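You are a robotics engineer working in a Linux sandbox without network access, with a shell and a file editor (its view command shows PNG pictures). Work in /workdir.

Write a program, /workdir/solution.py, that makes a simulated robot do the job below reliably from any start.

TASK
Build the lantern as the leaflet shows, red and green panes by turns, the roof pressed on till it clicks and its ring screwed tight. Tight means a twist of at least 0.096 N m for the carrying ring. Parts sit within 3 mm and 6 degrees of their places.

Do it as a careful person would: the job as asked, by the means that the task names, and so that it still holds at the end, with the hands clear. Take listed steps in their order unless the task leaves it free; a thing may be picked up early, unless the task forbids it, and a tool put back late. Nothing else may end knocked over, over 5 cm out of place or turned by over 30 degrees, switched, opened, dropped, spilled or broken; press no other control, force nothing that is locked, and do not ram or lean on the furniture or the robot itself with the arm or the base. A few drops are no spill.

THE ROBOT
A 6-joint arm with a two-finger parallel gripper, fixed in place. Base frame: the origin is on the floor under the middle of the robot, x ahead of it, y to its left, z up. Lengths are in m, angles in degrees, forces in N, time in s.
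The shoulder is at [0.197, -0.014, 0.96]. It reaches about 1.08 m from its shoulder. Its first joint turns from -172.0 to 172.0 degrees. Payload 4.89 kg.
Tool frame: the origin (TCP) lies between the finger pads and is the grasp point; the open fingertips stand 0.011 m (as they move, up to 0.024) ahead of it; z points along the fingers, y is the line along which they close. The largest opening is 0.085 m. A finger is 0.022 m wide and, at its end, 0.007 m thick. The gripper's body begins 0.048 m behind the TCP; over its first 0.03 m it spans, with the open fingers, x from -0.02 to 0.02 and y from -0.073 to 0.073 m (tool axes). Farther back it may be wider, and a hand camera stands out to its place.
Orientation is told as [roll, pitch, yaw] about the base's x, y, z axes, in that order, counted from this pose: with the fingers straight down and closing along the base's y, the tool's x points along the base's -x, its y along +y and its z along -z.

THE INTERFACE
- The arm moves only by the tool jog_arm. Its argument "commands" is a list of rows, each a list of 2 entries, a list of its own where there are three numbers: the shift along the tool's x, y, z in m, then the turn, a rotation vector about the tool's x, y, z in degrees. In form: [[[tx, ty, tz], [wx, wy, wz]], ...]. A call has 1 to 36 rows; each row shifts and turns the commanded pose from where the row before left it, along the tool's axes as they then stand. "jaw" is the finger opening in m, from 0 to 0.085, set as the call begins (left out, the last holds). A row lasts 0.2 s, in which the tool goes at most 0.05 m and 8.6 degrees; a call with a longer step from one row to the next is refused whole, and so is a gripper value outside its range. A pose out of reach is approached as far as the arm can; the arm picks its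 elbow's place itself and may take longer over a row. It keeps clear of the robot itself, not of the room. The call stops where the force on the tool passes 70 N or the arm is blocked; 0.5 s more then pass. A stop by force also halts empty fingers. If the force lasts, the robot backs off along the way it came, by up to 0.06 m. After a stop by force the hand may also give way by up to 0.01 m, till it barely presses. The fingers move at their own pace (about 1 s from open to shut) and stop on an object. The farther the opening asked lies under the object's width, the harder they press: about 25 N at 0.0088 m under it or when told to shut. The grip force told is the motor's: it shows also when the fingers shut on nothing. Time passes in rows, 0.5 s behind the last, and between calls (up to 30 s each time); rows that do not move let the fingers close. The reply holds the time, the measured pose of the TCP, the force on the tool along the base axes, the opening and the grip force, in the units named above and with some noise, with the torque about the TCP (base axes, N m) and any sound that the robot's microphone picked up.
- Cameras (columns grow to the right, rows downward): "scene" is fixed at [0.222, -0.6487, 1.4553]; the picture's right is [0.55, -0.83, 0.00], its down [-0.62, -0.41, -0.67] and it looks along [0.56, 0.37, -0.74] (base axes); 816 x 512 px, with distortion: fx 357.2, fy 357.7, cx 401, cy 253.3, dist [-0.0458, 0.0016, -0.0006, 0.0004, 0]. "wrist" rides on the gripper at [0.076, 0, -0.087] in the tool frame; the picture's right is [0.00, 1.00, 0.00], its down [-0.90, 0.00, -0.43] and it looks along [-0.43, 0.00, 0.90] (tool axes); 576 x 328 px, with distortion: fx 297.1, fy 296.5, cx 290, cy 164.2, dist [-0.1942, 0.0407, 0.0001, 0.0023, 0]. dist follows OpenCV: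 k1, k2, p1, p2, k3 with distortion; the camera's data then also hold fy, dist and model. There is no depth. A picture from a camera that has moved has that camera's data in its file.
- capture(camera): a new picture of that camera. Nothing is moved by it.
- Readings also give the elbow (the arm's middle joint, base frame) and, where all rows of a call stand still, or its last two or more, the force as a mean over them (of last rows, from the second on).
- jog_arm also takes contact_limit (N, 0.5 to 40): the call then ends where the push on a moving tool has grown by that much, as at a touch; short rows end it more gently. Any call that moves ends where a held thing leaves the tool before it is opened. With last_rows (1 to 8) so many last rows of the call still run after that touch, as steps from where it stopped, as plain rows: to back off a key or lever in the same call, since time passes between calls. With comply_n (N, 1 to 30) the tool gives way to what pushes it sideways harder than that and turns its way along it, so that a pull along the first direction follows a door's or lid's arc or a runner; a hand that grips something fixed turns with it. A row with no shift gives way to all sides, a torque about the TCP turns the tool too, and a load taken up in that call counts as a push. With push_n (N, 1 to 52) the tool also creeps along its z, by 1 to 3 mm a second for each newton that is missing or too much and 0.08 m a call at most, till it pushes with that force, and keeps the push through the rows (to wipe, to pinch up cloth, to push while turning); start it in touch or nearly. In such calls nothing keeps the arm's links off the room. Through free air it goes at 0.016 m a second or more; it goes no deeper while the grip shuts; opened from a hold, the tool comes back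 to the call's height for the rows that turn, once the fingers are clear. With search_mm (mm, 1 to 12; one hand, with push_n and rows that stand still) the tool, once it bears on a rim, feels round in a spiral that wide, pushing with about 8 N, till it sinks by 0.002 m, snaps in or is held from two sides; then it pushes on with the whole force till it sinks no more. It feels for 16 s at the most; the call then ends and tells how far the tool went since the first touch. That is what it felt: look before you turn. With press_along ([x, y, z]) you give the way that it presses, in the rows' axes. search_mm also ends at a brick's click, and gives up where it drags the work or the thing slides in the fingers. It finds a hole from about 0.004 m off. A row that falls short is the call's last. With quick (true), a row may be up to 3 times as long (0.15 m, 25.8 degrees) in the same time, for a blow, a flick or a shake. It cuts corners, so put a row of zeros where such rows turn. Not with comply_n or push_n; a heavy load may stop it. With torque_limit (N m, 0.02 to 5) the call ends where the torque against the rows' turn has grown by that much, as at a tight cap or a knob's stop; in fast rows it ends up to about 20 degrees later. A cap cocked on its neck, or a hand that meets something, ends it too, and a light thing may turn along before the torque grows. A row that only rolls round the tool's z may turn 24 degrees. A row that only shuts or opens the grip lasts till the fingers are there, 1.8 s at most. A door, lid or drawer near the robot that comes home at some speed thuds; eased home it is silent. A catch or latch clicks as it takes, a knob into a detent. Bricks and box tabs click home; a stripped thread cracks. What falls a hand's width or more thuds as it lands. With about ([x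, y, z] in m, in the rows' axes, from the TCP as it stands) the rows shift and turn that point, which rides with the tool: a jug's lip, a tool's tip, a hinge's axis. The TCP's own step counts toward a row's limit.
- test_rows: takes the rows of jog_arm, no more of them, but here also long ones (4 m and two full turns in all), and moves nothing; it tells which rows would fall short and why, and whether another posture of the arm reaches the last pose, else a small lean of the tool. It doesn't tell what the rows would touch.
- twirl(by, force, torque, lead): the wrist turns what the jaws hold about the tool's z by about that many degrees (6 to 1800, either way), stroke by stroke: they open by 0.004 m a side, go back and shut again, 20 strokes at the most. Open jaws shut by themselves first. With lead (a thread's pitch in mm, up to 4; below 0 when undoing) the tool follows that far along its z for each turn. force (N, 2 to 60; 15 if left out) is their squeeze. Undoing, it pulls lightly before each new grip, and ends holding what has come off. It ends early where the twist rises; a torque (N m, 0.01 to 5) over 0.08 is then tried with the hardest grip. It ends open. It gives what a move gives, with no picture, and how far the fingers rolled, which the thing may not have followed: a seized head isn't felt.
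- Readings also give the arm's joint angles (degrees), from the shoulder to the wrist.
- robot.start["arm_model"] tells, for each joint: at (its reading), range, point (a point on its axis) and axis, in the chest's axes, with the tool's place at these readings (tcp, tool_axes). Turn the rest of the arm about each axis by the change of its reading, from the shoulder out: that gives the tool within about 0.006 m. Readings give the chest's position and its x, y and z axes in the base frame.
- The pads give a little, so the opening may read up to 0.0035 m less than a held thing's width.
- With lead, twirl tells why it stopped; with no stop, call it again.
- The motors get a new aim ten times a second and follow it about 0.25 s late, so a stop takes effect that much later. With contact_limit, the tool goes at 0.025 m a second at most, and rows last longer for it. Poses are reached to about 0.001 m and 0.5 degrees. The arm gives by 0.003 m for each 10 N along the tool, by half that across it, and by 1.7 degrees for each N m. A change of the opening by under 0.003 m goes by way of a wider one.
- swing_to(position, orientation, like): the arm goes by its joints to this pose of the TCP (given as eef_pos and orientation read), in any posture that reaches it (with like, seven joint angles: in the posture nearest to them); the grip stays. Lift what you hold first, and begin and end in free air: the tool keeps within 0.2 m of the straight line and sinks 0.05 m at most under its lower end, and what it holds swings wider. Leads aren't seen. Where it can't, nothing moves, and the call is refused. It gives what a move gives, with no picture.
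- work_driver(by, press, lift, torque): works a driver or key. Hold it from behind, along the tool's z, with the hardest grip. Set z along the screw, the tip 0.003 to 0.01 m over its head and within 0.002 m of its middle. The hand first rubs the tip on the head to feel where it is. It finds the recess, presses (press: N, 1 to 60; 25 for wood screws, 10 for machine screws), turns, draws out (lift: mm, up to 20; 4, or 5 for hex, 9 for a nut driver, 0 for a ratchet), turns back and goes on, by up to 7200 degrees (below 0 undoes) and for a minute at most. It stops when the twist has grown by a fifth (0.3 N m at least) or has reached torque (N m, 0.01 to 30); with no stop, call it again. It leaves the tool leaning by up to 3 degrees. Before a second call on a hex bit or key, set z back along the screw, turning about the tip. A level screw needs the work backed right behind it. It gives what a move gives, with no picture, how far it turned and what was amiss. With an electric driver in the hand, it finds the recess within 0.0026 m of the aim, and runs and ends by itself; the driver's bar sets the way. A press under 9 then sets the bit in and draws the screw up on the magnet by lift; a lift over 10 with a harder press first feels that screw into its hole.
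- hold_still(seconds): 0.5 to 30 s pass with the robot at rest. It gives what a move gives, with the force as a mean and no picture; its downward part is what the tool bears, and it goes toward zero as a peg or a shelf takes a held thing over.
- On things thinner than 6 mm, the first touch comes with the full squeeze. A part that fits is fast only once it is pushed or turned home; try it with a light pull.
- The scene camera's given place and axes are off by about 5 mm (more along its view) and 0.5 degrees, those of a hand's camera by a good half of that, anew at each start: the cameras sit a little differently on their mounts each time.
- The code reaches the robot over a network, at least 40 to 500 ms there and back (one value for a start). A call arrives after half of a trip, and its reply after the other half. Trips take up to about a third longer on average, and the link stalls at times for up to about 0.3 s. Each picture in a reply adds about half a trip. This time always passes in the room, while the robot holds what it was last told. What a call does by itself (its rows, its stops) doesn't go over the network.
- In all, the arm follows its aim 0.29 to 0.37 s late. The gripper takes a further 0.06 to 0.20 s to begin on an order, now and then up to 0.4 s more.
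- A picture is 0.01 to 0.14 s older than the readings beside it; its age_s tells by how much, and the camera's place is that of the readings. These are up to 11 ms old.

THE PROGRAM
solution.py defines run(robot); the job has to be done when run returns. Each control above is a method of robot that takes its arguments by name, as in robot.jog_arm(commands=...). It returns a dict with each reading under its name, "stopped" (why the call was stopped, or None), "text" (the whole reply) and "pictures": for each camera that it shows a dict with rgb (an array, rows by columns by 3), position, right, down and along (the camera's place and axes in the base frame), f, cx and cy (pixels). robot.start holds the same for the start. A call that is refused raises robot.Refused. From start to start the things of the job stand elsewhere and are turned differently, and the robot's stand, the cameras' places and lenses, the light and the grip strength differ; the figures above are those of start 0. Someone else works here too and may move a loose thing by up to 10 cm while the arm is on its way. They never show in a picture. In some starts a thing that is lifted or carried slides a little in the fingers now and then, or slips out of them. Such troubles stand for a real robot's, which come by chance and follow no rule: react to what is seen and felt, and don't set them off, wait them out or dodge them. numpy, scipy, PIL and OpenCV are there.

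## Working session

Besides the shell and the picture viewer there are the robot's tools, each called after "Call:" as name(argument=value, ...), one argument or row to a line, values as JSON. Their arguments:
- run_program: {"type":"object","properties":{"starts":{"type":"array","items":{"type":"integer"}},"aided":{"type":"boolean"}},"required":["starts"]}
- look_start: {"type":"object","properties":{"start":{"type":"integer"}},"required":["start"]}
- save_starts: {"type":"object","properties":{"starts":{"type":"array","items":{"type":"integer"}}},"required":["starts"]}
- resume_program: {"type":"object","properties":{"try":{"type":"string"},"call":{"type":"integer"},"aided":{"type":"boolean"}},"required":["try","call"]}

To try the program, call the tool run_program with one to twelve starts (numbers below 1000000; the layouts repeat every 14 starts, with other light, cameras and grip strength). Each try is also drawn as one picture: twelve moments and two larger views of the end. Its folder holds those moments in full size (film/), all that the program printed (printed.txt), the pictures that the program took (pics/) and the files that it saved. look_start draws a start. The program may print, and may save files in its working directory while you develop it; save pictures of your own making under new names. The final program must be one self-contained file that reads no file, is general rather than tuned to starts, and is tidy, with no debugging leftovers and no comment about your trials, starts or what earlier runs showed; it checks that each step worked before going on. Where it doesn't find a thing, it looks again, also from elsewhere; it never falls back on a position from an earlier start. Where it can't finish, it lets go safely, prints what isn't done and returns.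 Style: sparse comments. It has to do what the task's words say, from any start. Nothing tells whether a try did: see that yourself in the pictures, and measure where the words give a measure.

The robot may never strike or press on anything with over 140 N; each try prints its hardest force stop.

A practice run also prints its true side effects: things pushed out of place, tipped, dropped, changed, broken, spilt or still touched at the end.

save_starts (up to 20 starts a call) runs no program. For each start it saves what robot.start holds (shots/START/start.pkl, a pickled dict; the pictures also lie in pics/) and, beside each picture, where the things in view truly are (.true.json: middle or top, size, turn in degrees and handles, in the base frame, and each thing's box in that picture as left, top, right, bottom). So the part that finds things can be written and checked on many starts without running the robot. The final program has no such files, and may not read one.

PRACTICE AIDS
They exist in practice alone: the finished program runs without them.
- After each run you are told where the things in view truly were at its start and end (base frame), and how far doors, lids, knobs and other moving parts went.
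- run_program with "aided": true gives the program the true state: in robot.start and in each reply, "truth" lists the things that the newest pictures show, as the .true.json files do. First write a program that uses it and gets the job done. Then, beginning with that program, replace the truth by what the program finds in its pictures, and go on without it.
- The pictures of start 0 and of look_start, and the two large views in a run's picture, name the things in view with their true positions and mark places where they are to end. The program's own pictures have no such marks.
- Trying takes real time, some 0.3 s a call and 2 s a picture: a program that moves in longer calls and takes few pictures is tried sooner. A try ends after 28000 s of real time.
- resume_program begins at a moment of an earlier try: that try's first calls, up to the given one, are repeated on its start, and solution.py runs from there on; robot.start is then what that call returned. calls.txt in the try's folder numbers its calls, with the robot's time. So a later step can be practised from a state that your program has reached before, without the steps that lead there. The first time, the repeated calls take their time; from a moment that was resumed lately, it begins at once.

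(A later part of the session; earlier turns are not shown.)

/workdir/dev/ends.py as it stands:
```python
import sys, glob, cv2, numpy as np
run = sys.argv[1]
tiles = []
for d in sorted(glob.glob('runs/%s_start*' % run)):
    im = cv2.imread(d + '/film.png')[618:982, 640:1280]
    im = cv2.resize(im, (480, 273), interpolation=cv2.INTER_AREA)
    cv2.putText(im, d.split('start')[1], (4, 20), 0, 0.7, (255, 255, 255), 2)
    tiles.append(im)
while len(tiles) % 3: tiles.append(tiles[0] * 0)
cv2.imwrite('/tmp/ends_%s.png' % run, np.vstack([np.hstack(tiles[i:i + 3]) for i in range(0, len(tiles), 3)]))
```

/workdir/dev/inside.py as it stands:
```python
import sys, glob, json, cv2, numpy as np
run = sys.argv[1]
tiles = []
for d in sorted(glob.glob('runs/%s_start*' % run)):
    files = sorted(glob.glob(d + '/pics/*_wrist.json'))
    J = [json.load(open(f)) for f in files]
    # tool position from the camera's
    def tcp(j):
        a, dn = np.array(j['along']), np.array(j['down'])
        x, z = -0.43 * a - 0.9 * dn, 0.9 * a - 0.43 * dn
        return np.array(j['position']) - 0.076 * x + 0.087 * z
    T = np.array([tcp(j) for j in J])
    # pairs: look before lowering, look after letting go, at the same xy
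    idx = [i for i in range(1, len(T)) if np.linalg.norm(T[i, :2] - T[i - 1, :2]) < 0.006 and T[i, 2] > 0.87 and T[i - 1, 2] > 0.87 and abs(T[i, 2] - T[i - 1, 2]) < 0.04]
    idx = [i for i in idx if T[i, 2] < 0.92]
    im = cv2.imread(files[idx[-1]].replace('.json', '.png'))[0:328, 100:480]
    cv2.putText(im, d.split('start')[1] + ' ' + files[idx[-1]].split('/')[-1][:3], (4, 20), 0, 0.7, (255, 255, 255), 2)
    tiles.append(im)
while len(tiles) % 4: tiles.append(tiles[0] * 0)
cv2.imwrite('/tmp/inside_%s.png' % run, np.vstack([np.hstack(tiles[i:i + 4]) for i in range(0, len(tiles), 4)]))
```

View /tmp/inside_044.png

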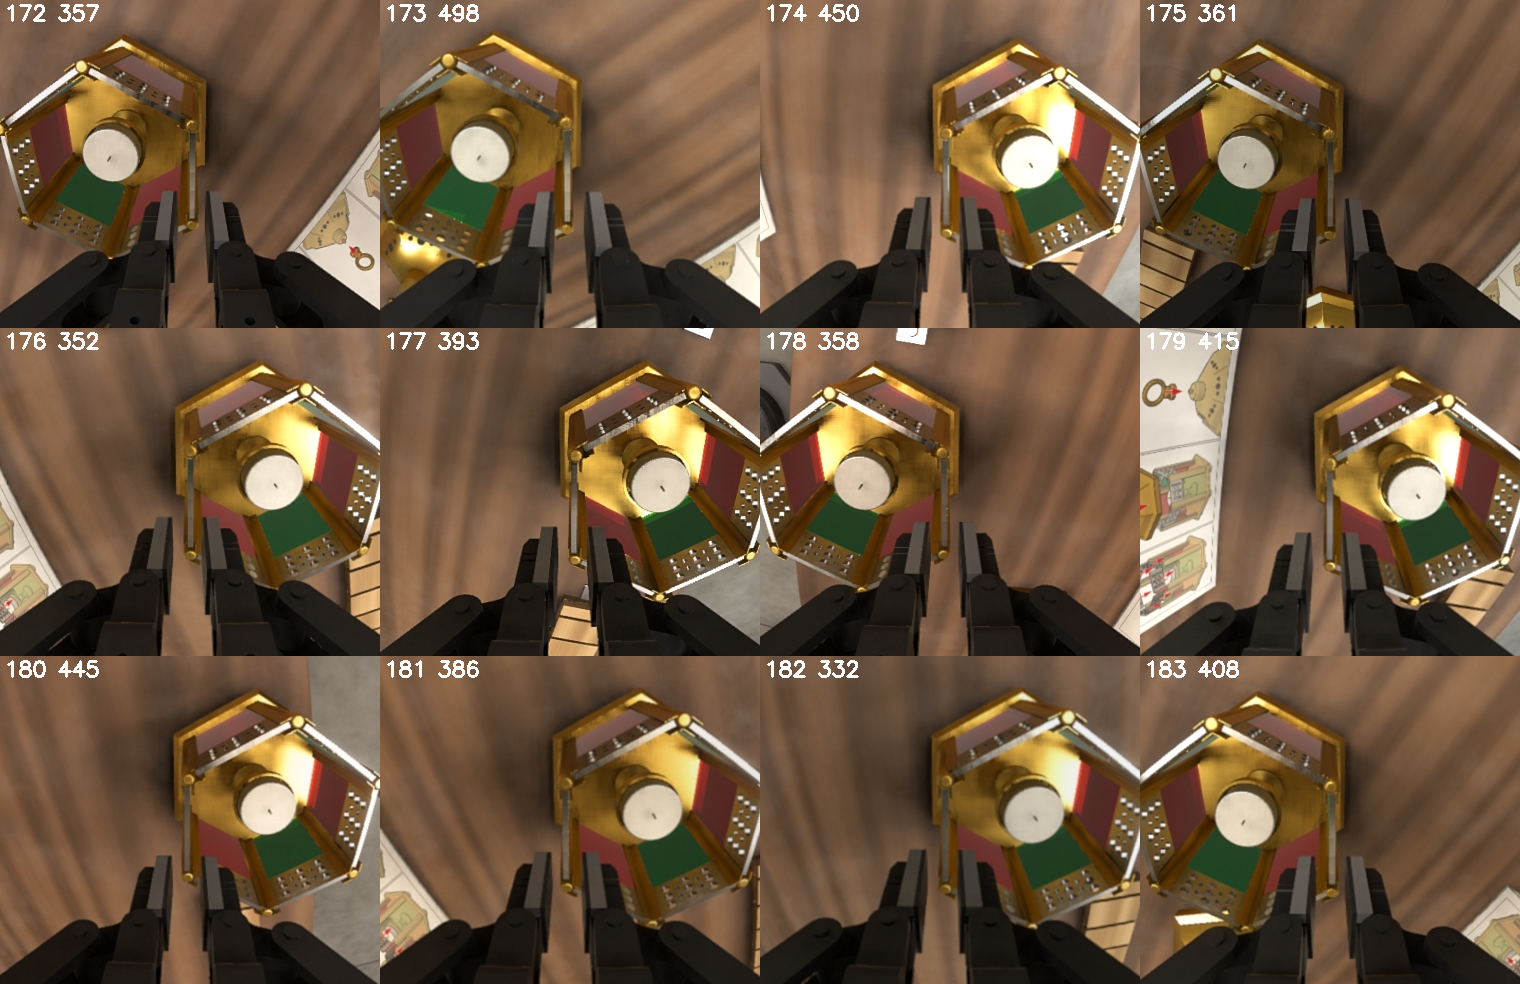

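Call:
run_program(
  starts=[184,185,186,187,188,189,190,191,192,193,194,195],
)

```text
start 184: the program ran to its end; ended at 1014 s after 513 calls; force stops 0; side effects: none; picture: runs/045_start184/film.png
truly, at the start (base frame, m): lantern base middle [0.99, -0.31, 0.795], turned 56.0 degrees; red glass pane middle [0.983, -0.035, 0.779], turned -45.0 degrees; red glass pane middle [0.955, -0.064, 0.779], turned -45.0 degrees; green glass pane middle [0.926, -0.092, 0.779], turned -45.0 degrees; red glass pane middle [0.898, -0.12, 0.779], turned -45.0 degrees; green glass pane middle [0.87, -0.149, 0.779], turned -45.0 degrees; green glass pane middle [0.841, -0.177, 0.779], turned -45.0 degrees; pierced band middle [0.601, -0.417, 0.762], turned -45.0 degrees; pierced band middle [0.573, -0.445, 0.762], turned -45.0 degrees; pierced band middle [0.544, -0.474, 0.762], turned -45.0 degrees; pierced band middle [0.516, -0.502, 0.762], turned -45.0 degrees; pierced band middle [0.488, -0.53, 0.762], turned -45.0 degrees; pierced band middle [0.46, -0.559, 0.762], turned -45.0 degrees; candle cup middle [0.83, -0.519, 0.765], turned 117.0 degrees; tea light middle [0.833, -0.386, 0.748], turned -167.0 degrees; lantern roof middle [0.66, -0.639, 0.777], turned 98.0 degrees
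truly, at the end (base frame, m): lantern base middle [0.802, -0.336, 0.795], turned 20.0 degrees; red glass pane middle [0.761, -0.301, 0.789], turned 50.0 degrees; green glass pane middle [0.811, -0.283, 0.789], turned -10.0 degrees; pierced band middle [0.761, -0.301, 0.834], turned 50.0 degrees; pierced band middle [0.812, -0.283, 0.834], turned -10.0 degrees; lantern roof middle [0.802, -0.336, 0.879], turned 140.0 degrees; carrying ring middle [0.802, -0.336, 0.933], turned 157.0 degrees
Done: the roof has clicked and the ring is tightened to 0.17 N m.

start 185: the program ran to its end; ended at 968 s after 502 calls; force stops 0; side effects: none; picture: runs/045_start185/film.png
truly, at the start (base frame, m): lantern base middle [0.867, -0.318, 0.795], turned 122.0 degrees; red glass pane middle [1.018, 0.0, 0.779], turned -45.0 degrees; red glass pane middle [0.99, -0.028, 0.779], turned -45.0 degrees; green glass pane middle [0.962, -0.057, 0.779], turned -45.0 degrees; red glass pane middle [0.933, -0.085, 0.779], turned -45.0 degrees; green glass pane middle [0.905, -0.113, 0.779], turned -45.0 degrees; green glass pane middle [0.877, -0.141, 0.779], turned -45.0 degrees; pierced band middle [0.636, -0.382, 0.762], turned -45.0 degrees; pierced band middle [0.608, -0.41, 0.762], turned -45.0 degrees; pierced band middle [0.58, -0.438, 0.762], turned -45.0 degrees; pierced band middle [0.552, -0.467, 0.762], turned -45.0 degrees; pierced band middle [0.523, -0.495, 0.762], turned -45.0 degrees; pierced band middle [0.495, -0.523, 0.762], turned -45.0 degrees; candle cup middle [1.119, -0.122, 0.765], turned 23.0 degrees; tea light middle [0.976, -0.178, 0.748], turned 123.0 degrees; lantern roof middle [0.729, -0.568, 0.777], turned -129.0 degrees
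truly, at the end (base frame, m): lantern base middle [0.801, -0.362, 0.795], turned 121.0 degrees; red glass pane middle [0.747, -0.364, 0.789], turned -88.0 degrees; green glass pane middle [0.775, -0.409, 0.789], turned -29.0 degrees; pierced band middle [0.747, -0.364, 0.834], turned -89.0 degrees; pierced band middle [0.775, -0.409, 0.834], turned -29.0 degrees; lantern roof middle [0.801, -0.362, 0.879], turned -119.0 degrees; carrying ring middle [0.801, -0.362, 0.933], turned -31.0 degrees; leaflet middle [1.15, -0.526, 0.873], turned -124.0 degrees
Done: the roof has clicked and the ring is tightened to 0.16 N m.

start 186: the program ran to its end; ended at 835 s after 476 calls; force stops 0; side effects: none; picture: runs/045_start186/film.png
truly, at the start (base frame, m): lantern base middle [0.834, -0.338, 0.795], turned 50.0 degrees; red glass pane middle [0.877, 0.0, 0.779], turned -45.0 degrees; red glass pane middle [0.849, -0.028, 0.779], turned -45.0 degrees; green glass pane middle [0.82, -0.057, 0.779], turned -45.0 degrees; red glass pane middle [0.792, -0.085, 0.779], turned -45.0 degrees; green glass pane middle [0.764, -0.113, 0.779], turned -45.0 degrees; green glass pane middle [0.735, -0.141, 0.779], turned -45.0 degrees; pierced band middle [0.495, -0.382, 0.762], turned -45.0 degrees; pierced band middle [0.467, -0.41, 0.762], turned -45.0 degrees; pierced band middle [0.438, -0.438, 0.762], turned -45.0 degrees; pierced band middle [0.41, -0.467, 0.762], turned -45.0 degrees; pierced band middle [0.382, -0.495, 0.762], turned -45.0 degrees; pierced band middle [0.354, -0.523, 0.762], turned -45.0 degrees; candle cup middle [0.909, -0.077, 0.765], turned 53.0 degrees; tea light middle [0.508, -0.242, 0.748], turned -136.0 degrees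; lantern roof middle [0.582, -0.639, 0.777], turned -68.0 degrees
truly, at the end (base frame, m): lantern base middle [0.81, -0.321, 0.795], turned 60.0 degrees; red glass pane middle [0.757, -0.321, 0.789], turned -90.0 degrees; red glass pane middle [0.837, -0.274, 0.789], turned -30.0 degrees; green glass pane middle [0.782, -0.274, 0.789], turned 30.0 degrees; pierced band middle [0.783, -0.274, 0.834], turned 30.0 degrees; pierced band middle [0.757, -0.32, 0.834], turned -90.0 degrees; lantern roof middle [0.81, -0.321, 0.879], turned -60.0 degrees; carrying ring middle [0.81, -0.321, 0.933], turned -25.0 degrees; leaflet middle [1.017, -0.566, 0.873], turned -135.0 degrees
Going after the green pane again: it slipped out of the fingers.
Done: the roof has clicked and the ring is tightened to 0.16 N m.

start 187: the program ran to its end; ended at 1326 s after 673 calls; force stops 0; side effects: none; picture: runs/045_start187/film.png
truly, at the start (base frame, m): lantern base middle [0.874, -0.329, 0.795], turned 91.0 degrees; red glass pane middle [1.018, 0.071, 0.779], turned -45.0 degrees; red glass pane middle [0.99, 0.042, 0.779], turned -45.0 degrees; green glass pane middle [0.962, 0.014, 0.779], turned -45.0 degrees; red glass pane middle [0.933, -0.014, 0.779], turned -45.0 degrees; green glass pane middle [0.905, -0.042, 0.779], turned -45.0 degrees; green glass pane middle [0.877, -0.071, 0.779], turned -45.0 degrees; pierced band middle [0.636, -0.311, 0.762], turned -45.0 degrees; pierced band middle [0.608, -0.339, 0.762], turned -45.0 degrees; pierced band middle [0.58, -0.368, 0.762], turned -45.0 degrees; pierced band middle [0.552, -0.396, 0.762], turned -45.0 degrees; pierced band middle [0.523, -0.424, 0.762], turned -45.0 degrees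; pierced band middle [0.495, -0.453, 0.762], turned -45.0 degrees; candle cup middle [0.796, -0.196, 0.765], turned -33.0 degrees; tea light middle [0.972, -0.116, 0.748], turned -51.0 degrees; lantern roof middle [0.735, -0.478, 0.777], turned 23.0 degrees
truly, at the end (base frame, m): lantern base middle [0.813, -0.327, 0.795], turned 66.0 degrees; red glass pane middle [0.76, -0.332, 0.789], turned -84.0 degrees; green glass pane middle [0.791, -0.376, 0.789], turned -24.0 degrees; green glass pane middle [0.781, -0.284, 0.789], turned 36.0 degrees; pierced band middle [0.79, -0.376, 0.834], turned -24.0 degrees; pierced band middle [0.759, -0.332, 0.834], turned -84.0 degrees; lantern roof middle [0.813, -0.327, 0.879], turned 5.0 degrees; carrying ring middle [0.813, -0.327, 0.933], turned -84.0 degrees; leaflet middle [1.105, -0.521, 0.873], turned -133.0 degrees
Going after the candle cup again: it slipped out of the fingers.
Going after the candle cup again: it isn't where it stood.
Going after the red pane again: it slipped out of the fingers.
Going after the red pane again: it isn't where it stood.
Going after the red pane again: it slipped out of the fingers.
Going after the red pane again: it slipped out of the fingers.
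Done: the roof has clicked and the ring is tightened to 0.17 N m.

start 188: the program ran to its end; ended at 1210 s after 575 calls; force stops 0; side effects: none; picture: runs/045_start188/film.png
truly, at the start (base frame, m): lantern base middle [0.763, -0.296, 0.795], turned -38.0 degrees; red glass pane middle [0.948, 0.0, 0.779], turned -45.0 degrees; red glass pane middle [0.919, -0.028, 0.779], turned -45.0 degrees; green glass pane middle [0.891, -0.057, 0.779], turned -45.0 degrees; red glass pane middle [0.863, -0.085, 0.779], turned -45.0 degrees; green glass pane middle [0.834, -0.113, 0.779], turned -45.0 degrees; green glass pane middle [0.806, -0.141, 0.779], turned -45.0 degrees; pierced band middle [0.566, -0.382, 0.762], turned -45.0 degrees; pierced band middle [0.537, -0.41, 0.762], turned -45.0 degrees; pierced band middle [0.509, -0.438, 0.762], turned -45.0 degrees; pierced band middle [0.481, -0.467, 0.762], turned -45.0 degrees; pierced band middle [0.453, -0.495, 0.762], turned -45.0 degrees; pierced band middle [0.424, -0.523, 0.762], turned -45.0 degrees; candle cup middle [0.981, -0.288, 0.765], turned -101.0 degrees; tea light middle [0.967, -0.182, 0.748], turned 154.0 degrees; lantern roof middle [0.618, -0.559, 0.777], turned 113.0 degrees
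truly, at the end (base frame, m): lantern base middle [0.763, -0.296, 0.795], turned -38.0 degrees; red glass pane middle [0.721, -0.262, 0.789], turned 52.0 degrees; green glass pane middle [0.771, -0.243, 0.789], turned -8.0 degrees; pierced band middle [0.77, -0.243, 0.834], turned -8.0 degrees; pierced band middle [0.721, -0.263, 0.834], turned 52.0 degrees; lantern roof middle [0.763, -0.296, 0.879], turned 142.0 degrees; carrying ring middle [0.763, -0.296, 0.933], turned -21.0 degrees; leaflet middle [0.968, -0.578, 0.873], turned -130.0 degrees
Going after the pierced band again: it slipped out of the fingers.
Going after the pierced band again: the fingers didn't find it.
Going after the pierced band again: there is no room to grip it.
Done: the roof has clicked and the ring is tightened to 0.16 N m.

start 189: the program ran to its end; ended at 884 s after 452 calls; force stops 0; side effects: none; picture: runs/045_start189/film.png
truly, at the start (base frame, m): lantern base middle [0.764, -0.259, 0.795], turned -139.0 degrees; red glass pane middle [0.983, 0.035, 0.779], turned -45.0 degrees; red glass pane middle [0.955, 0.007, 0.779], turned -45.0 degrees; green glass pane middle [0.926, -0.021, 0.779], turned -45.0 degrees; red glass pane middle [0.898, -0.049, 0.779], turned -45.0 degrees; green glass pane middle [0.87, -0.078, 0.779], turned -45.0 degrees; green glass pane middle [0.841, -0.106, 0.779], turned -45.0 degrees; pierced band middle [0.601, -0.346, 0.762], turned -45.0 degrees; pierced band middle [0.573, -0.375, 0.762], turned -45.0 degrees; pierced band middle [0.544, -0.403, 0.762], turned -45.0 degrees; pierced band middle [0.516, -0.431, 0.762], turned -45.0 degrees; pierced band middle [0.488, -0.46, 0.762], turned -45.0 degrees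; pierced band middle [0.46, -0.488, 0.762], turned -45.0 degrees; candle cup middle [0.92, -0.24, 0.765], turned -16.0 degrees; tea light middle [1.018, -0.277, 0.748], turned -19.0 degrees; lantern roof middle [0.726, -0.53, 0.777], turned 107.0 degrees
truly, at the end (base frame, m): lantern base middle [0.764, -0.259, 0.795], turned -139.0 degrees; red glass pane middle [0.713, -0.242, 0.789], turned -109.0 degrees; red glass pane middle [0.804, -0.223, 0.789], turned -49.0 degrees; green glass pane middle [0.753, -0.207, 0.789], turned 11.0 degrees; pierced band middle [0.713, -0.241, 0.834], turned -109.0 degrees; pierced band middle [0.753, -0.207, 0.834], turned 11.0 degrees; lantern roof middle [0.764, -0.259, 0.879], turned 101.0 degrees; carrying ring middle [0.763, -0.259, 0.933], turned 160.0 degrees
Going after the green pane again: it slipped out of the fingers.
Going after the pierced band again: it slipped out of the fingers.
Going after the carrying ring again: it slipped out of the fingers.
Done: the roof has clicked and the ring is tightened to 0.16 N m.

start 190: the program ran to its end; ended at 792 s after 412 calls; force stops 0; side effects: none; picture: runs/045_start190/film.png
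truly, at the start (base frame, m): lantern base middle [0.758, -0.332, 0.795], turned -63.0 degrees; red glass pane middle [0.912, -0.035, 0.779], turned -45.0 degrees; red glass pane middle [0.884, -0.064, 0.779], turned -45.0 degrees; green glass pane middle [0.856, -0.092, 0.779], turned -45.0 degrees; red glass pane middle [0.827, -0.12, 0.779], turned -45.0 degrees; green glass pane middle [0.799, -0.148, 0.779], turned -45.0 degrees; green glass pane middle [0.771, -0.177, 0.779], turned -45.0 degrees; pierced band middle [0.53, -0.417, 0.762], turned -45.0 degrees; pierced band middle [0.502, -0.445, 0.762], turned -45.0 degrees; pierced band middle [0.474, -0.474, 0.762], turned -45.0 degrees; pierced band middle [0.445, -0.502, 0.762], turned -45.0 degrees; pierced band middle [0.417, -0.53, 0.762], turned -45.0 degrees; pierced band middle [0.389, -0.559, 0.762], turned -45.0 degrees; candle cup middle [0.914, -0.24, 0.765], turned 131.0 degrees; tea light middle [0.682, -0.23, 0.748], turned 138.0 degrees; lantern roof middle [0.65, -0.507, 0.777], turned -71.0 degrees
truly, at the end (base frame, m): lantern base middle [0.758, -0.332, 0.795], turned -63.0 degrees; red glass pane middle [0.734, -0.284, 0.789], turned 27.0 degrees; green glass pane middle [0.704, -0.328, 0.789], turned -93.0 degrees; green glass pane middle [0.787, -0.287, 0.789], turned -33.0 degrees; pierced band middle [0.787, -0.286, 0.834], turned -33.0 degrees; pierced band middle [0.734, -0.284, 0.834], turned 27.0 degrees; pierced band middle [0.704, -0.329, 0.834], turned -94.0 degrees; lantern roof middle [0.758, -0.332, 0.879], turned -64.0 degrees; carrying ring middle [0.758, -0.332, 0.933], turned 154.0 degrees; leaflet middle [0.91, -0.632, 0.873], turned -140.0 degrees
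Done: the roof has clicked and the ring is tightened to 0.15 N m.

start 191: the program ran to its end; ended at 840 s after 514 calls; force stops 0; side effects: none; picture: runs/045_start191/film.png
truly, at the start (base frame, m): lantern base middle [0.748, -0.218, 0.795], turned 151.0 degrees; red glass pane middle [1.018, 0.071, 0.779], turned -45.0 degrees; red glass pane middle [0.99, 0.042, 0.779], turned -45.0 degrees; green glass pane middle [0.962, 0.014, 0.779], turned -45.0 degrees; red glass pane middle [0.933, -0.014, 0.779], turned -45.0 degrees; green glass pane middle [0.905, -0.042, 0.779], turned -45.0 degrees; green glass pane middle [0.877, -0.071, 0.779], turned -45.0 degrees; pierced band middle [0.636, -0.311, 0.762], turned -45.0 degrees; pierced band middle [0.608, -0.339, 0.762], turned -45.0 degrees; pierced band middle [0.58, -0.368, 0.762], turned -45.0 degrees; pierced band middle [0.552, -0.396, 0.762], turned -45.0 degrees; pierced band middle [0.523, -0.424, 0.762], turned -45.0 degrees; pierced band middle [0.495, -0.453, 0.762], turned -45.0 degrees; candle cup middle [0.896, -0.425, 0.765], turned -104.0 degrees; tea light middle [0.911, -0.247, 0.748], turned 19.0 degrees; lantern roof middle [0.711, -0.488, 0.777], turned -150.0 degrees
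truly, at the end (base frame, m): lantern base middle [0.81, -0.282, 0.795], turned 149.0 degrees; red glass pane middle [0.764, -0.254, 0.789], turned 59.0 degrees; green glass pane middle [0.812, -0.228, 0.789], turned -1.0 degrees; pierced band middle [0.764, -0.254, 0.834], turned 59.0 degrees; pierced band middle [0.811, -0.228, 0.834], turned -1.0 degrees; lantern roof middle [0.81, -0.282, 0.879], turned -151.0 degrees; carrying ring middle [0.81, -0.282, 0.933], turned -26.0 degrees; leaflet middle [0.993, -0.615, 0.873], turned -130.0 degrees
Done: the roof has clicked and the ring is tightened to 0.15 N m.

start 192: the program ran to its end; ended at 861 s after 447 calls; force stops 0; side effects: none; picture: runs/045_start192/film.png
truly, at the start (base frame, m): lantern base middle [0.618, -0.238, 0.795], turned -33.0 degrees; red glass pane middle [0.841, -0.035, 0.779], turned -45.0 degrees; red glass pane middle [0.813, -0.064, 0.779], turned -45.0 degrees; green glass pane middle [0.785, -0.092, 0.779], turned -45.0 degrees; red glass pane middle [0.757, -0.12, 0.779], turned -45.0 degrees; green glass pane middle [0.728, -0.148, 0.779], turned -45.0 degrees; green glass pane middle [0.7, -0.177, 0.779], turned -45.0 degrees; pierced band middle [0.46, -0.417, 0.762], turned -45.0 degrees; pierced band middle [0.431, -0.445, 0.762], turned -45.0 degrees; pierced band middle [0.403, -0.474, 0.762], turned -45.0 degrees; pierced band middle [0.375, -0.502, 0.762], turned -45.0 degrees; pierced band middle [0.346, -0.53, 0.762], turned -45.0 degrees; pierced band middle [0.318, -0.559, 0.762], turned -45.0 degrees; candle cup middle [0.883, -0.182, 0.765], turned 113.0 degrees; tea light middle [0.802, 0.014, 0.748], turned -141.0 degrees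; lantern roof middle [0.598, -0.537, 0.777], turned 167.0 degrees
truly, at the end (base frame, m): lantern base middle [0.599, -0.264, 0.795], turned -35.0 degrees; red glass pane middle [0.555, -0.234, 0.789], turned -125.0 degrees; green glass pane middle [0.604, -0.21, 0.789], turned -5.0 degrees; pierced band middle [0.603, -0.211, 0.834], turned -5.0 degrees; pierced band middle [0.555, -0.233, 0.834], turned -125.0 degrees; lantern roof middle [0.599, -0.264, 0.879], turned 145.0 degrees; carrying ring middle [0.599, -0.264, 0.933], turned -27.0 degrees
Going after the candle cup again: it slipped out of the fingers.
Done: the roof has clicked and the ring is tightened to 0.16 N m.

start 193: the program ran to its end; ended at 822 s after 449 calls; force stops 0; side effects: none; picture: runs/045_start193/film.png
truly, at the start (base frame, m): lantern base middle [0.807, -0.208, 0.795], turned 92.0 degrees; red glass pane middle [0.912, 0.106, 0.779], turned -45.0 degrees; red glass pane middle [0.884, 0.078, 0.779], turned -45.0 degrees; green glass pane middle [0.856, 0.049, 0.779], turned -45.0 degrees; red glass pane middle [0.827, 0.021, 0.779], turned -45.0 degrees; green glass pane middle [0.799, -0.007, 0.779], turned -45.0 degrees; green glass pane middle [0.771, -0.035, 0.779], turned -45.0 degrees; pierced band middle [0.53, -0.276, 0.762], turned -45.0 degrees; pierced band middle [0.502, -0.304, 0.762], turned -45.0 degrees; pierced band middle [0.474, -0.332, 0.762], turned -45.0 degrees; pierced band middle [0.445, -0.361, 0.762], turned -45.0 degrees; pierced band middle [0.417, -0.389, 0.762], turned -45.0 degrees; pierced band middle [0.389, -0.417, 0.762], turned -45.0 degrees; candle cup middle [0.659, -0.392, 0.765], turned -144.0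 degrees; tea light middle [1.037, 0.06, 0.748], turned 75.0 degrees; lantern roof middle [0.634, -0.598, 0.777], turned 60.0 degrees
truly, at the end (base frame, m): lantern base middle [0.807, -0.208, 0.795], turned 92.0 degrees; red glass pane middle [0.809, -0.262, 0.789], turned 2.0 degrees; red glass pane middle [0.759, -0.183, 0.789], turned 62.0 degrees; green glass pane middle [0.761, -0.236, 0.789], turned -58.0 degrees; pierced band middle [0.759, -0.182, 0.834], turned 62.0 degrees; pierced band middle [0.761, -0.236, 0.834], turned -58.0 degrees; lantern roof middle [0.807, -0.208, 0.879], turned 92.0 degrees; carrying ring middle [0.806, -0.208, 0.933], turned 157.0 degrees; leaflet middle [0.966, -0.384, 0.873], turned -132.0 degrees
Done: the roof has clicked and the ring is tightened to 0.17 N m.

start 194: the program ran to its end; ended at 802 s after 487 calls; force stops 0; side effects: none; picture: runs/045_start194/film.png
truly, at the start (base frame, m): lantern base middle [0.75, -0.146, 0.795], turned 3.0 degrees; red glass pane middle [1.018, 0.071, 0.779], turned -45.0 degrees; red glass pane middle [0.99, 0.042, 0.779], turned -45.0 degrees; green glass pane middle [0.962, 0.014, 0.779], turned -45.0 degrees; red glass pane middle [0.933, -0.014, 0.779], turned -45.0 degrees; green glass pane middle [0.905, -0.042, 0.779], turned -45.0 degrees; green glass pane middle [0.877, -0.071, 0.779], turned -45.0 degrees; pierced band middle [0.636, -0.311, 0.762], turned -45.0 degrees; pierced band middle [0.608, -0.339, 0.762], turned -45.0 degrees; pierced band middle [0.58, -0.368, 0.762], turned -45.0 degrees; pierced band middle [0.552, -0.396, 0.762], turned -45.0 degrees; pierced band middle [0.523, -0.424, 0.762], turned -45.0 degrees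; pierced band middle [0.495, -0.453, 0.762], turned -45.0 degrees; candle cup middle [0.929, -0.266, 0.765], turned 127.0 degrees; tea light middle [0.95, -0.158, 0.748], turned -144.0 degrees; lantern roof middle [0.693, -0.456, 0.777], turned 123.0 degrees
truly, at the end (base frame, m): lantern base middle [0.75, -0.146, 0.795], turned 3.0 degrees; red glass pane middle [0.726, -0.195, 0.789], turned -27.0 degrees; green glass pane middle [0.696, -0.148, 0.789], turned -87.0 degrees; pierced band middle [0.725, -0.194, 0.834], turned -27.0 degrees; pierced band middle [0.696, -0.149, 0.834], turned -87.0 degrees; lantern roof middle [0.75, -0.146, 0.879], turned 126.0 degrees; carrying ring middle [0.75, -0.146, 0.933], turned -20.0 degrees
Done: the roof has clicked and the ring is tightened to 0.15 N m.

start 195: the program ran to its end; ended at 1026 s after 468 calls; force stops 0; side effects: none; picture: runs/045_start195/film.png
truly, at the start (base frame, m): lantern base middle [0.765, -0.3, 0.795], turned 117.0 degrees; red glass pane middle [0.912, 0.035, 0.779], turned -45.0 degrees; red glass pane middle [0.884, 0.007, 0.779], turned -45.0 degrees; green glass pane middle [0.856, -0.021, 0.779], turned -45.0 degrees; red glass pane middle [0.827, -0.05, 0.779], turned -45.0 degrees; green glass pane middle [0.799, -0.078, 0.779], turned -45.0 degrees; green glass pane middle [0.771, -0.106, 0.779], turned -45.0 degrees; pierced band middle [0.53, -0.346, 0.762], turned -45.0 degrees; pierced band middle [0.502, -0.375, 0.762], turned -45.0 degrees; pierced band middle [0.474, -0.403, 0.762], turned -45.0 degrees; pierced band middle [0.445, -0.431, 0.762], turned -45.0 degrees; pierced band middle [0.417, -0.46, 0.762], turned -45.0 degrees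; pierced band middle [0.389, -0.488, 0.762], turned -45.0 degrees; candle cup middle [0.91, -0.163, 0.765], turned -86.0 degrees; tea light middle [1.013, 0.057, 0.748], turned 161.0 degrees; lantern roof middle [0.582, -0.582, 0.777], turned 4.0 degrees
truly, at the end (base frame, m): lantern base middle [0.765, -0.3, 0.795], turned 116.0 degrees; red glass pane middle [0.741, -0.252, 0.789], turned 26.0 degrees; green glass pane middle [0.712, -0.297, 0.789], turned -94.0 degrees; green glass pane middle [0.795, -0.255, 0.789], turned -33.0 degrees; pierced band middle [0.74, -0.252, 0.834], turned 26.0 degrees; pierced band middle [0.712, -0.296, 0.834], turned -94.0 degrees; lantern roof middle [0.765, -0.3, 0.879], turned -1.0 degrees; carrying ring middle [0.765, -0.3, 0.933], turned 151.0 degrees; leaflet middle [0.942, -0.612, 0.873], turned -131.0 degrees
Going after the pierced band again: it slipped out of the fingers.
Done: the roof has clicked and the ring is tightened to 0.18 N m.
```

```bash
cd /workdir; python3 dev/ends.py 045; python3 dev/inside.py 045; cmp solution.py dev/plain_v5.py && cmp solution.py runs/045_start195/solution.py && echo same; grep -n "open(\|import \|truth\|pickle" solution.py; grep -c "slipped" runs/04[45]_*/printed.txt | grep -v ":0"; grep -h Done runs/04[45]_*/printed.txt | sort | uniq -c; grep -n "#" solution.py
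```

```text
same
6:from collections import namedtuple
7:from copy import copy
8:from functools import lru_cache
9:from itertools import cycle, islice, product
11:import cv2
12:import numpy as np
13:from scipy.spatial.transform import Rotation
runs/044_start173/printed.txt:1
runs/044_start174/printed.txt:4
runs/044_start176/printed.txt:3
runs/044_start179/printed.txt:1
runs/045_start186/printed.txt:1
runs/045_start187/printed.txt:4
runs/045_start188/printed.txt:1
runs/045_start189/printed.txt:3
runs/045_start192/printed.txt:1
runs/045_start195/printed.txt:1
      6 Done: the roof has clicked and the ring is tightened to 0.15 N m.
     11 Done: the roof has clicked and the ring is tightened to 0.16 N m.
      6 Done: the roof has clicked and the ring is tightened to 0.17 N m.
      1 Done: the roof has clicked and the ring is tightened to 0.18 N m.
15:# Sizes of the kit's parts.
143:# A shape is a list of convex parts.
162:# The same things as the hand has to keep clear of them.
182:# The layer in which each kind of thing shows: where it stands as it was laid out, and however it lies.
272:    # A band's face may mirror the wood; then only its holes tell it from the grain.
682:# The arm's links.
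904:# Where each part is gripped: height on the part, how far behind the fingertips, opening to come with, width.
910:# After a grasp that isn't the regular one, the part is set down and gripped anew.
1004:        # A scant hold, aimed beside the sheet, is for one that leans on another.
1159:            # The hand just passes between the posts, with its fingers towards two open sides.
1296:# The leaflet's steps: the part, its place in the base, the turns that suit it, the height of the rim that it passes.
1304:# The rounds of a search: the turn of a sweep over the table, if any, the slant of the close views, the score to reach.
1315:    # Looking
1439:    # Handling
1455:        # What lies flat leaves the tips little to hold: they start low, and rise while they shut on a rack's edge.
1483:        # The pads centre the part and turn it to themselves; they don't take up the hand's other errors.
1645:            # The thread jerks the ring down as it takes; in a hard grip that would unlatch the roof.
1671:                # Just short of the roof, the ring still shows against the table.
1695:            # A part that ought to be in its place already is checked there by touch.
1729:    # The roof and its ring
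```

View /tmp/inside_045.png

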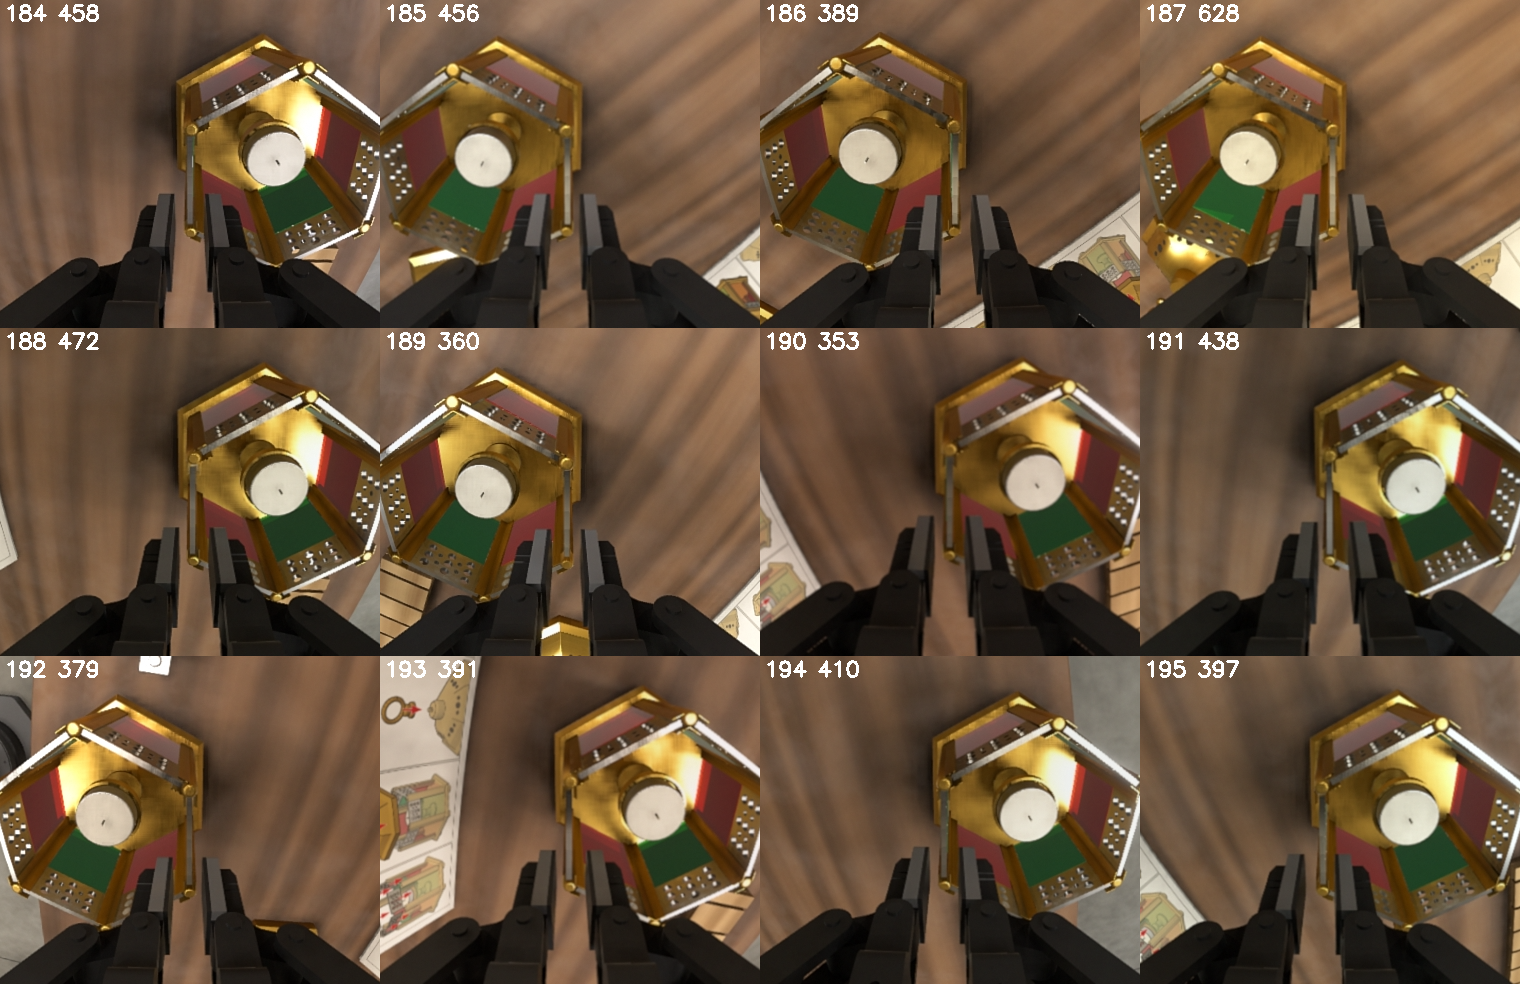

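View /tmp/ends_045.png

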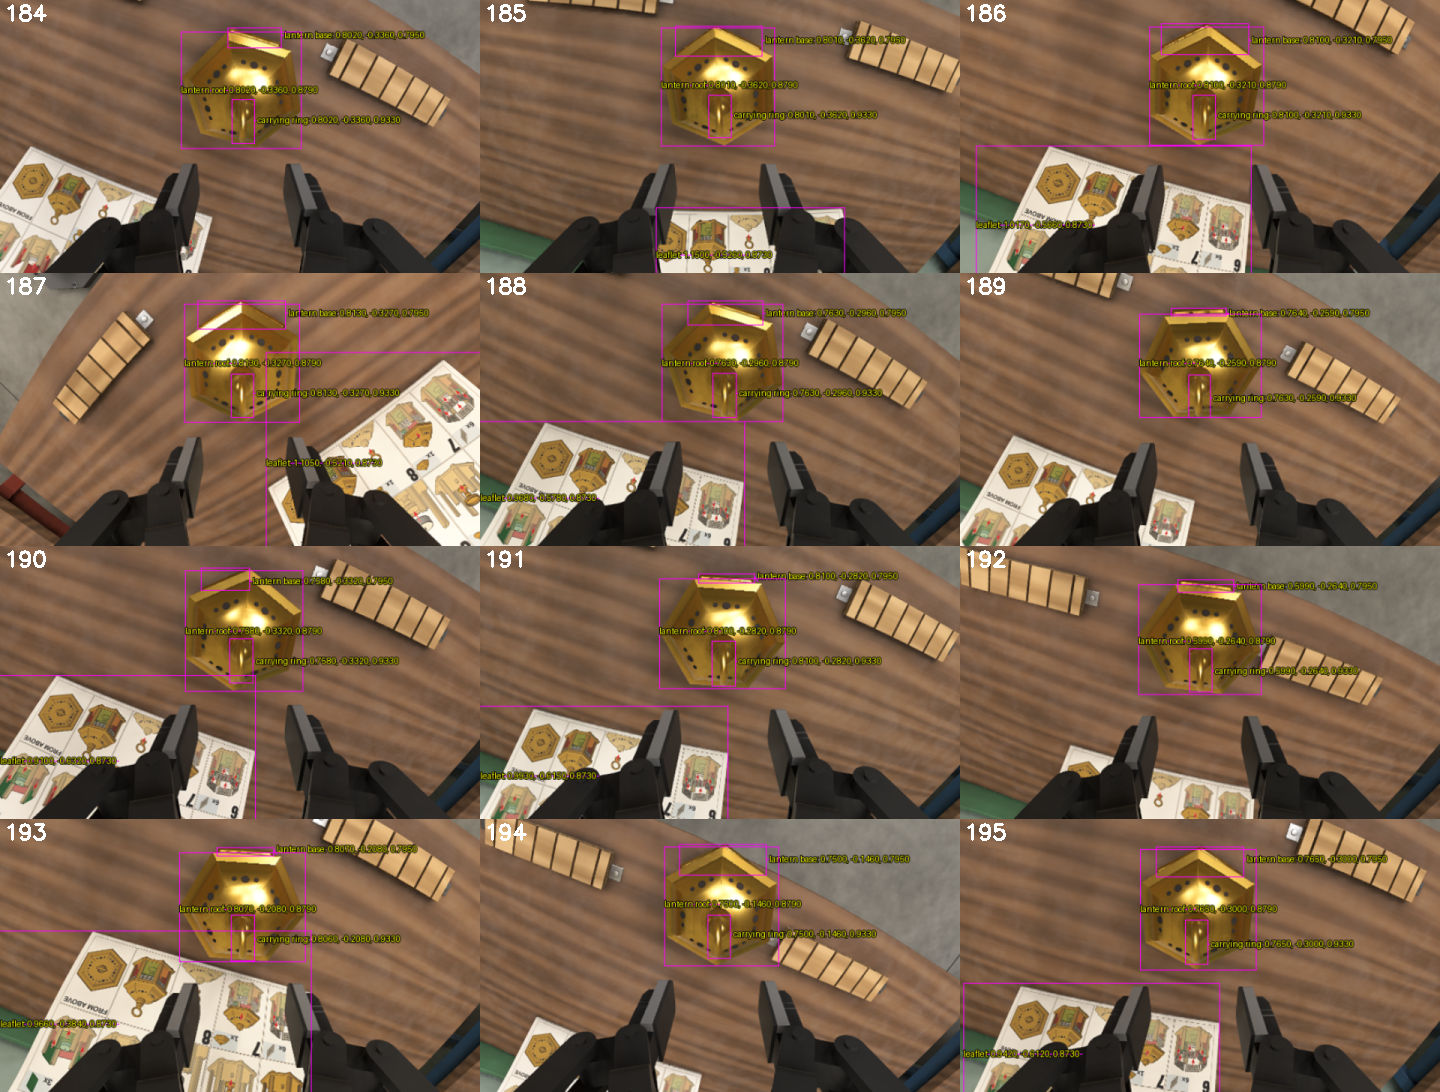

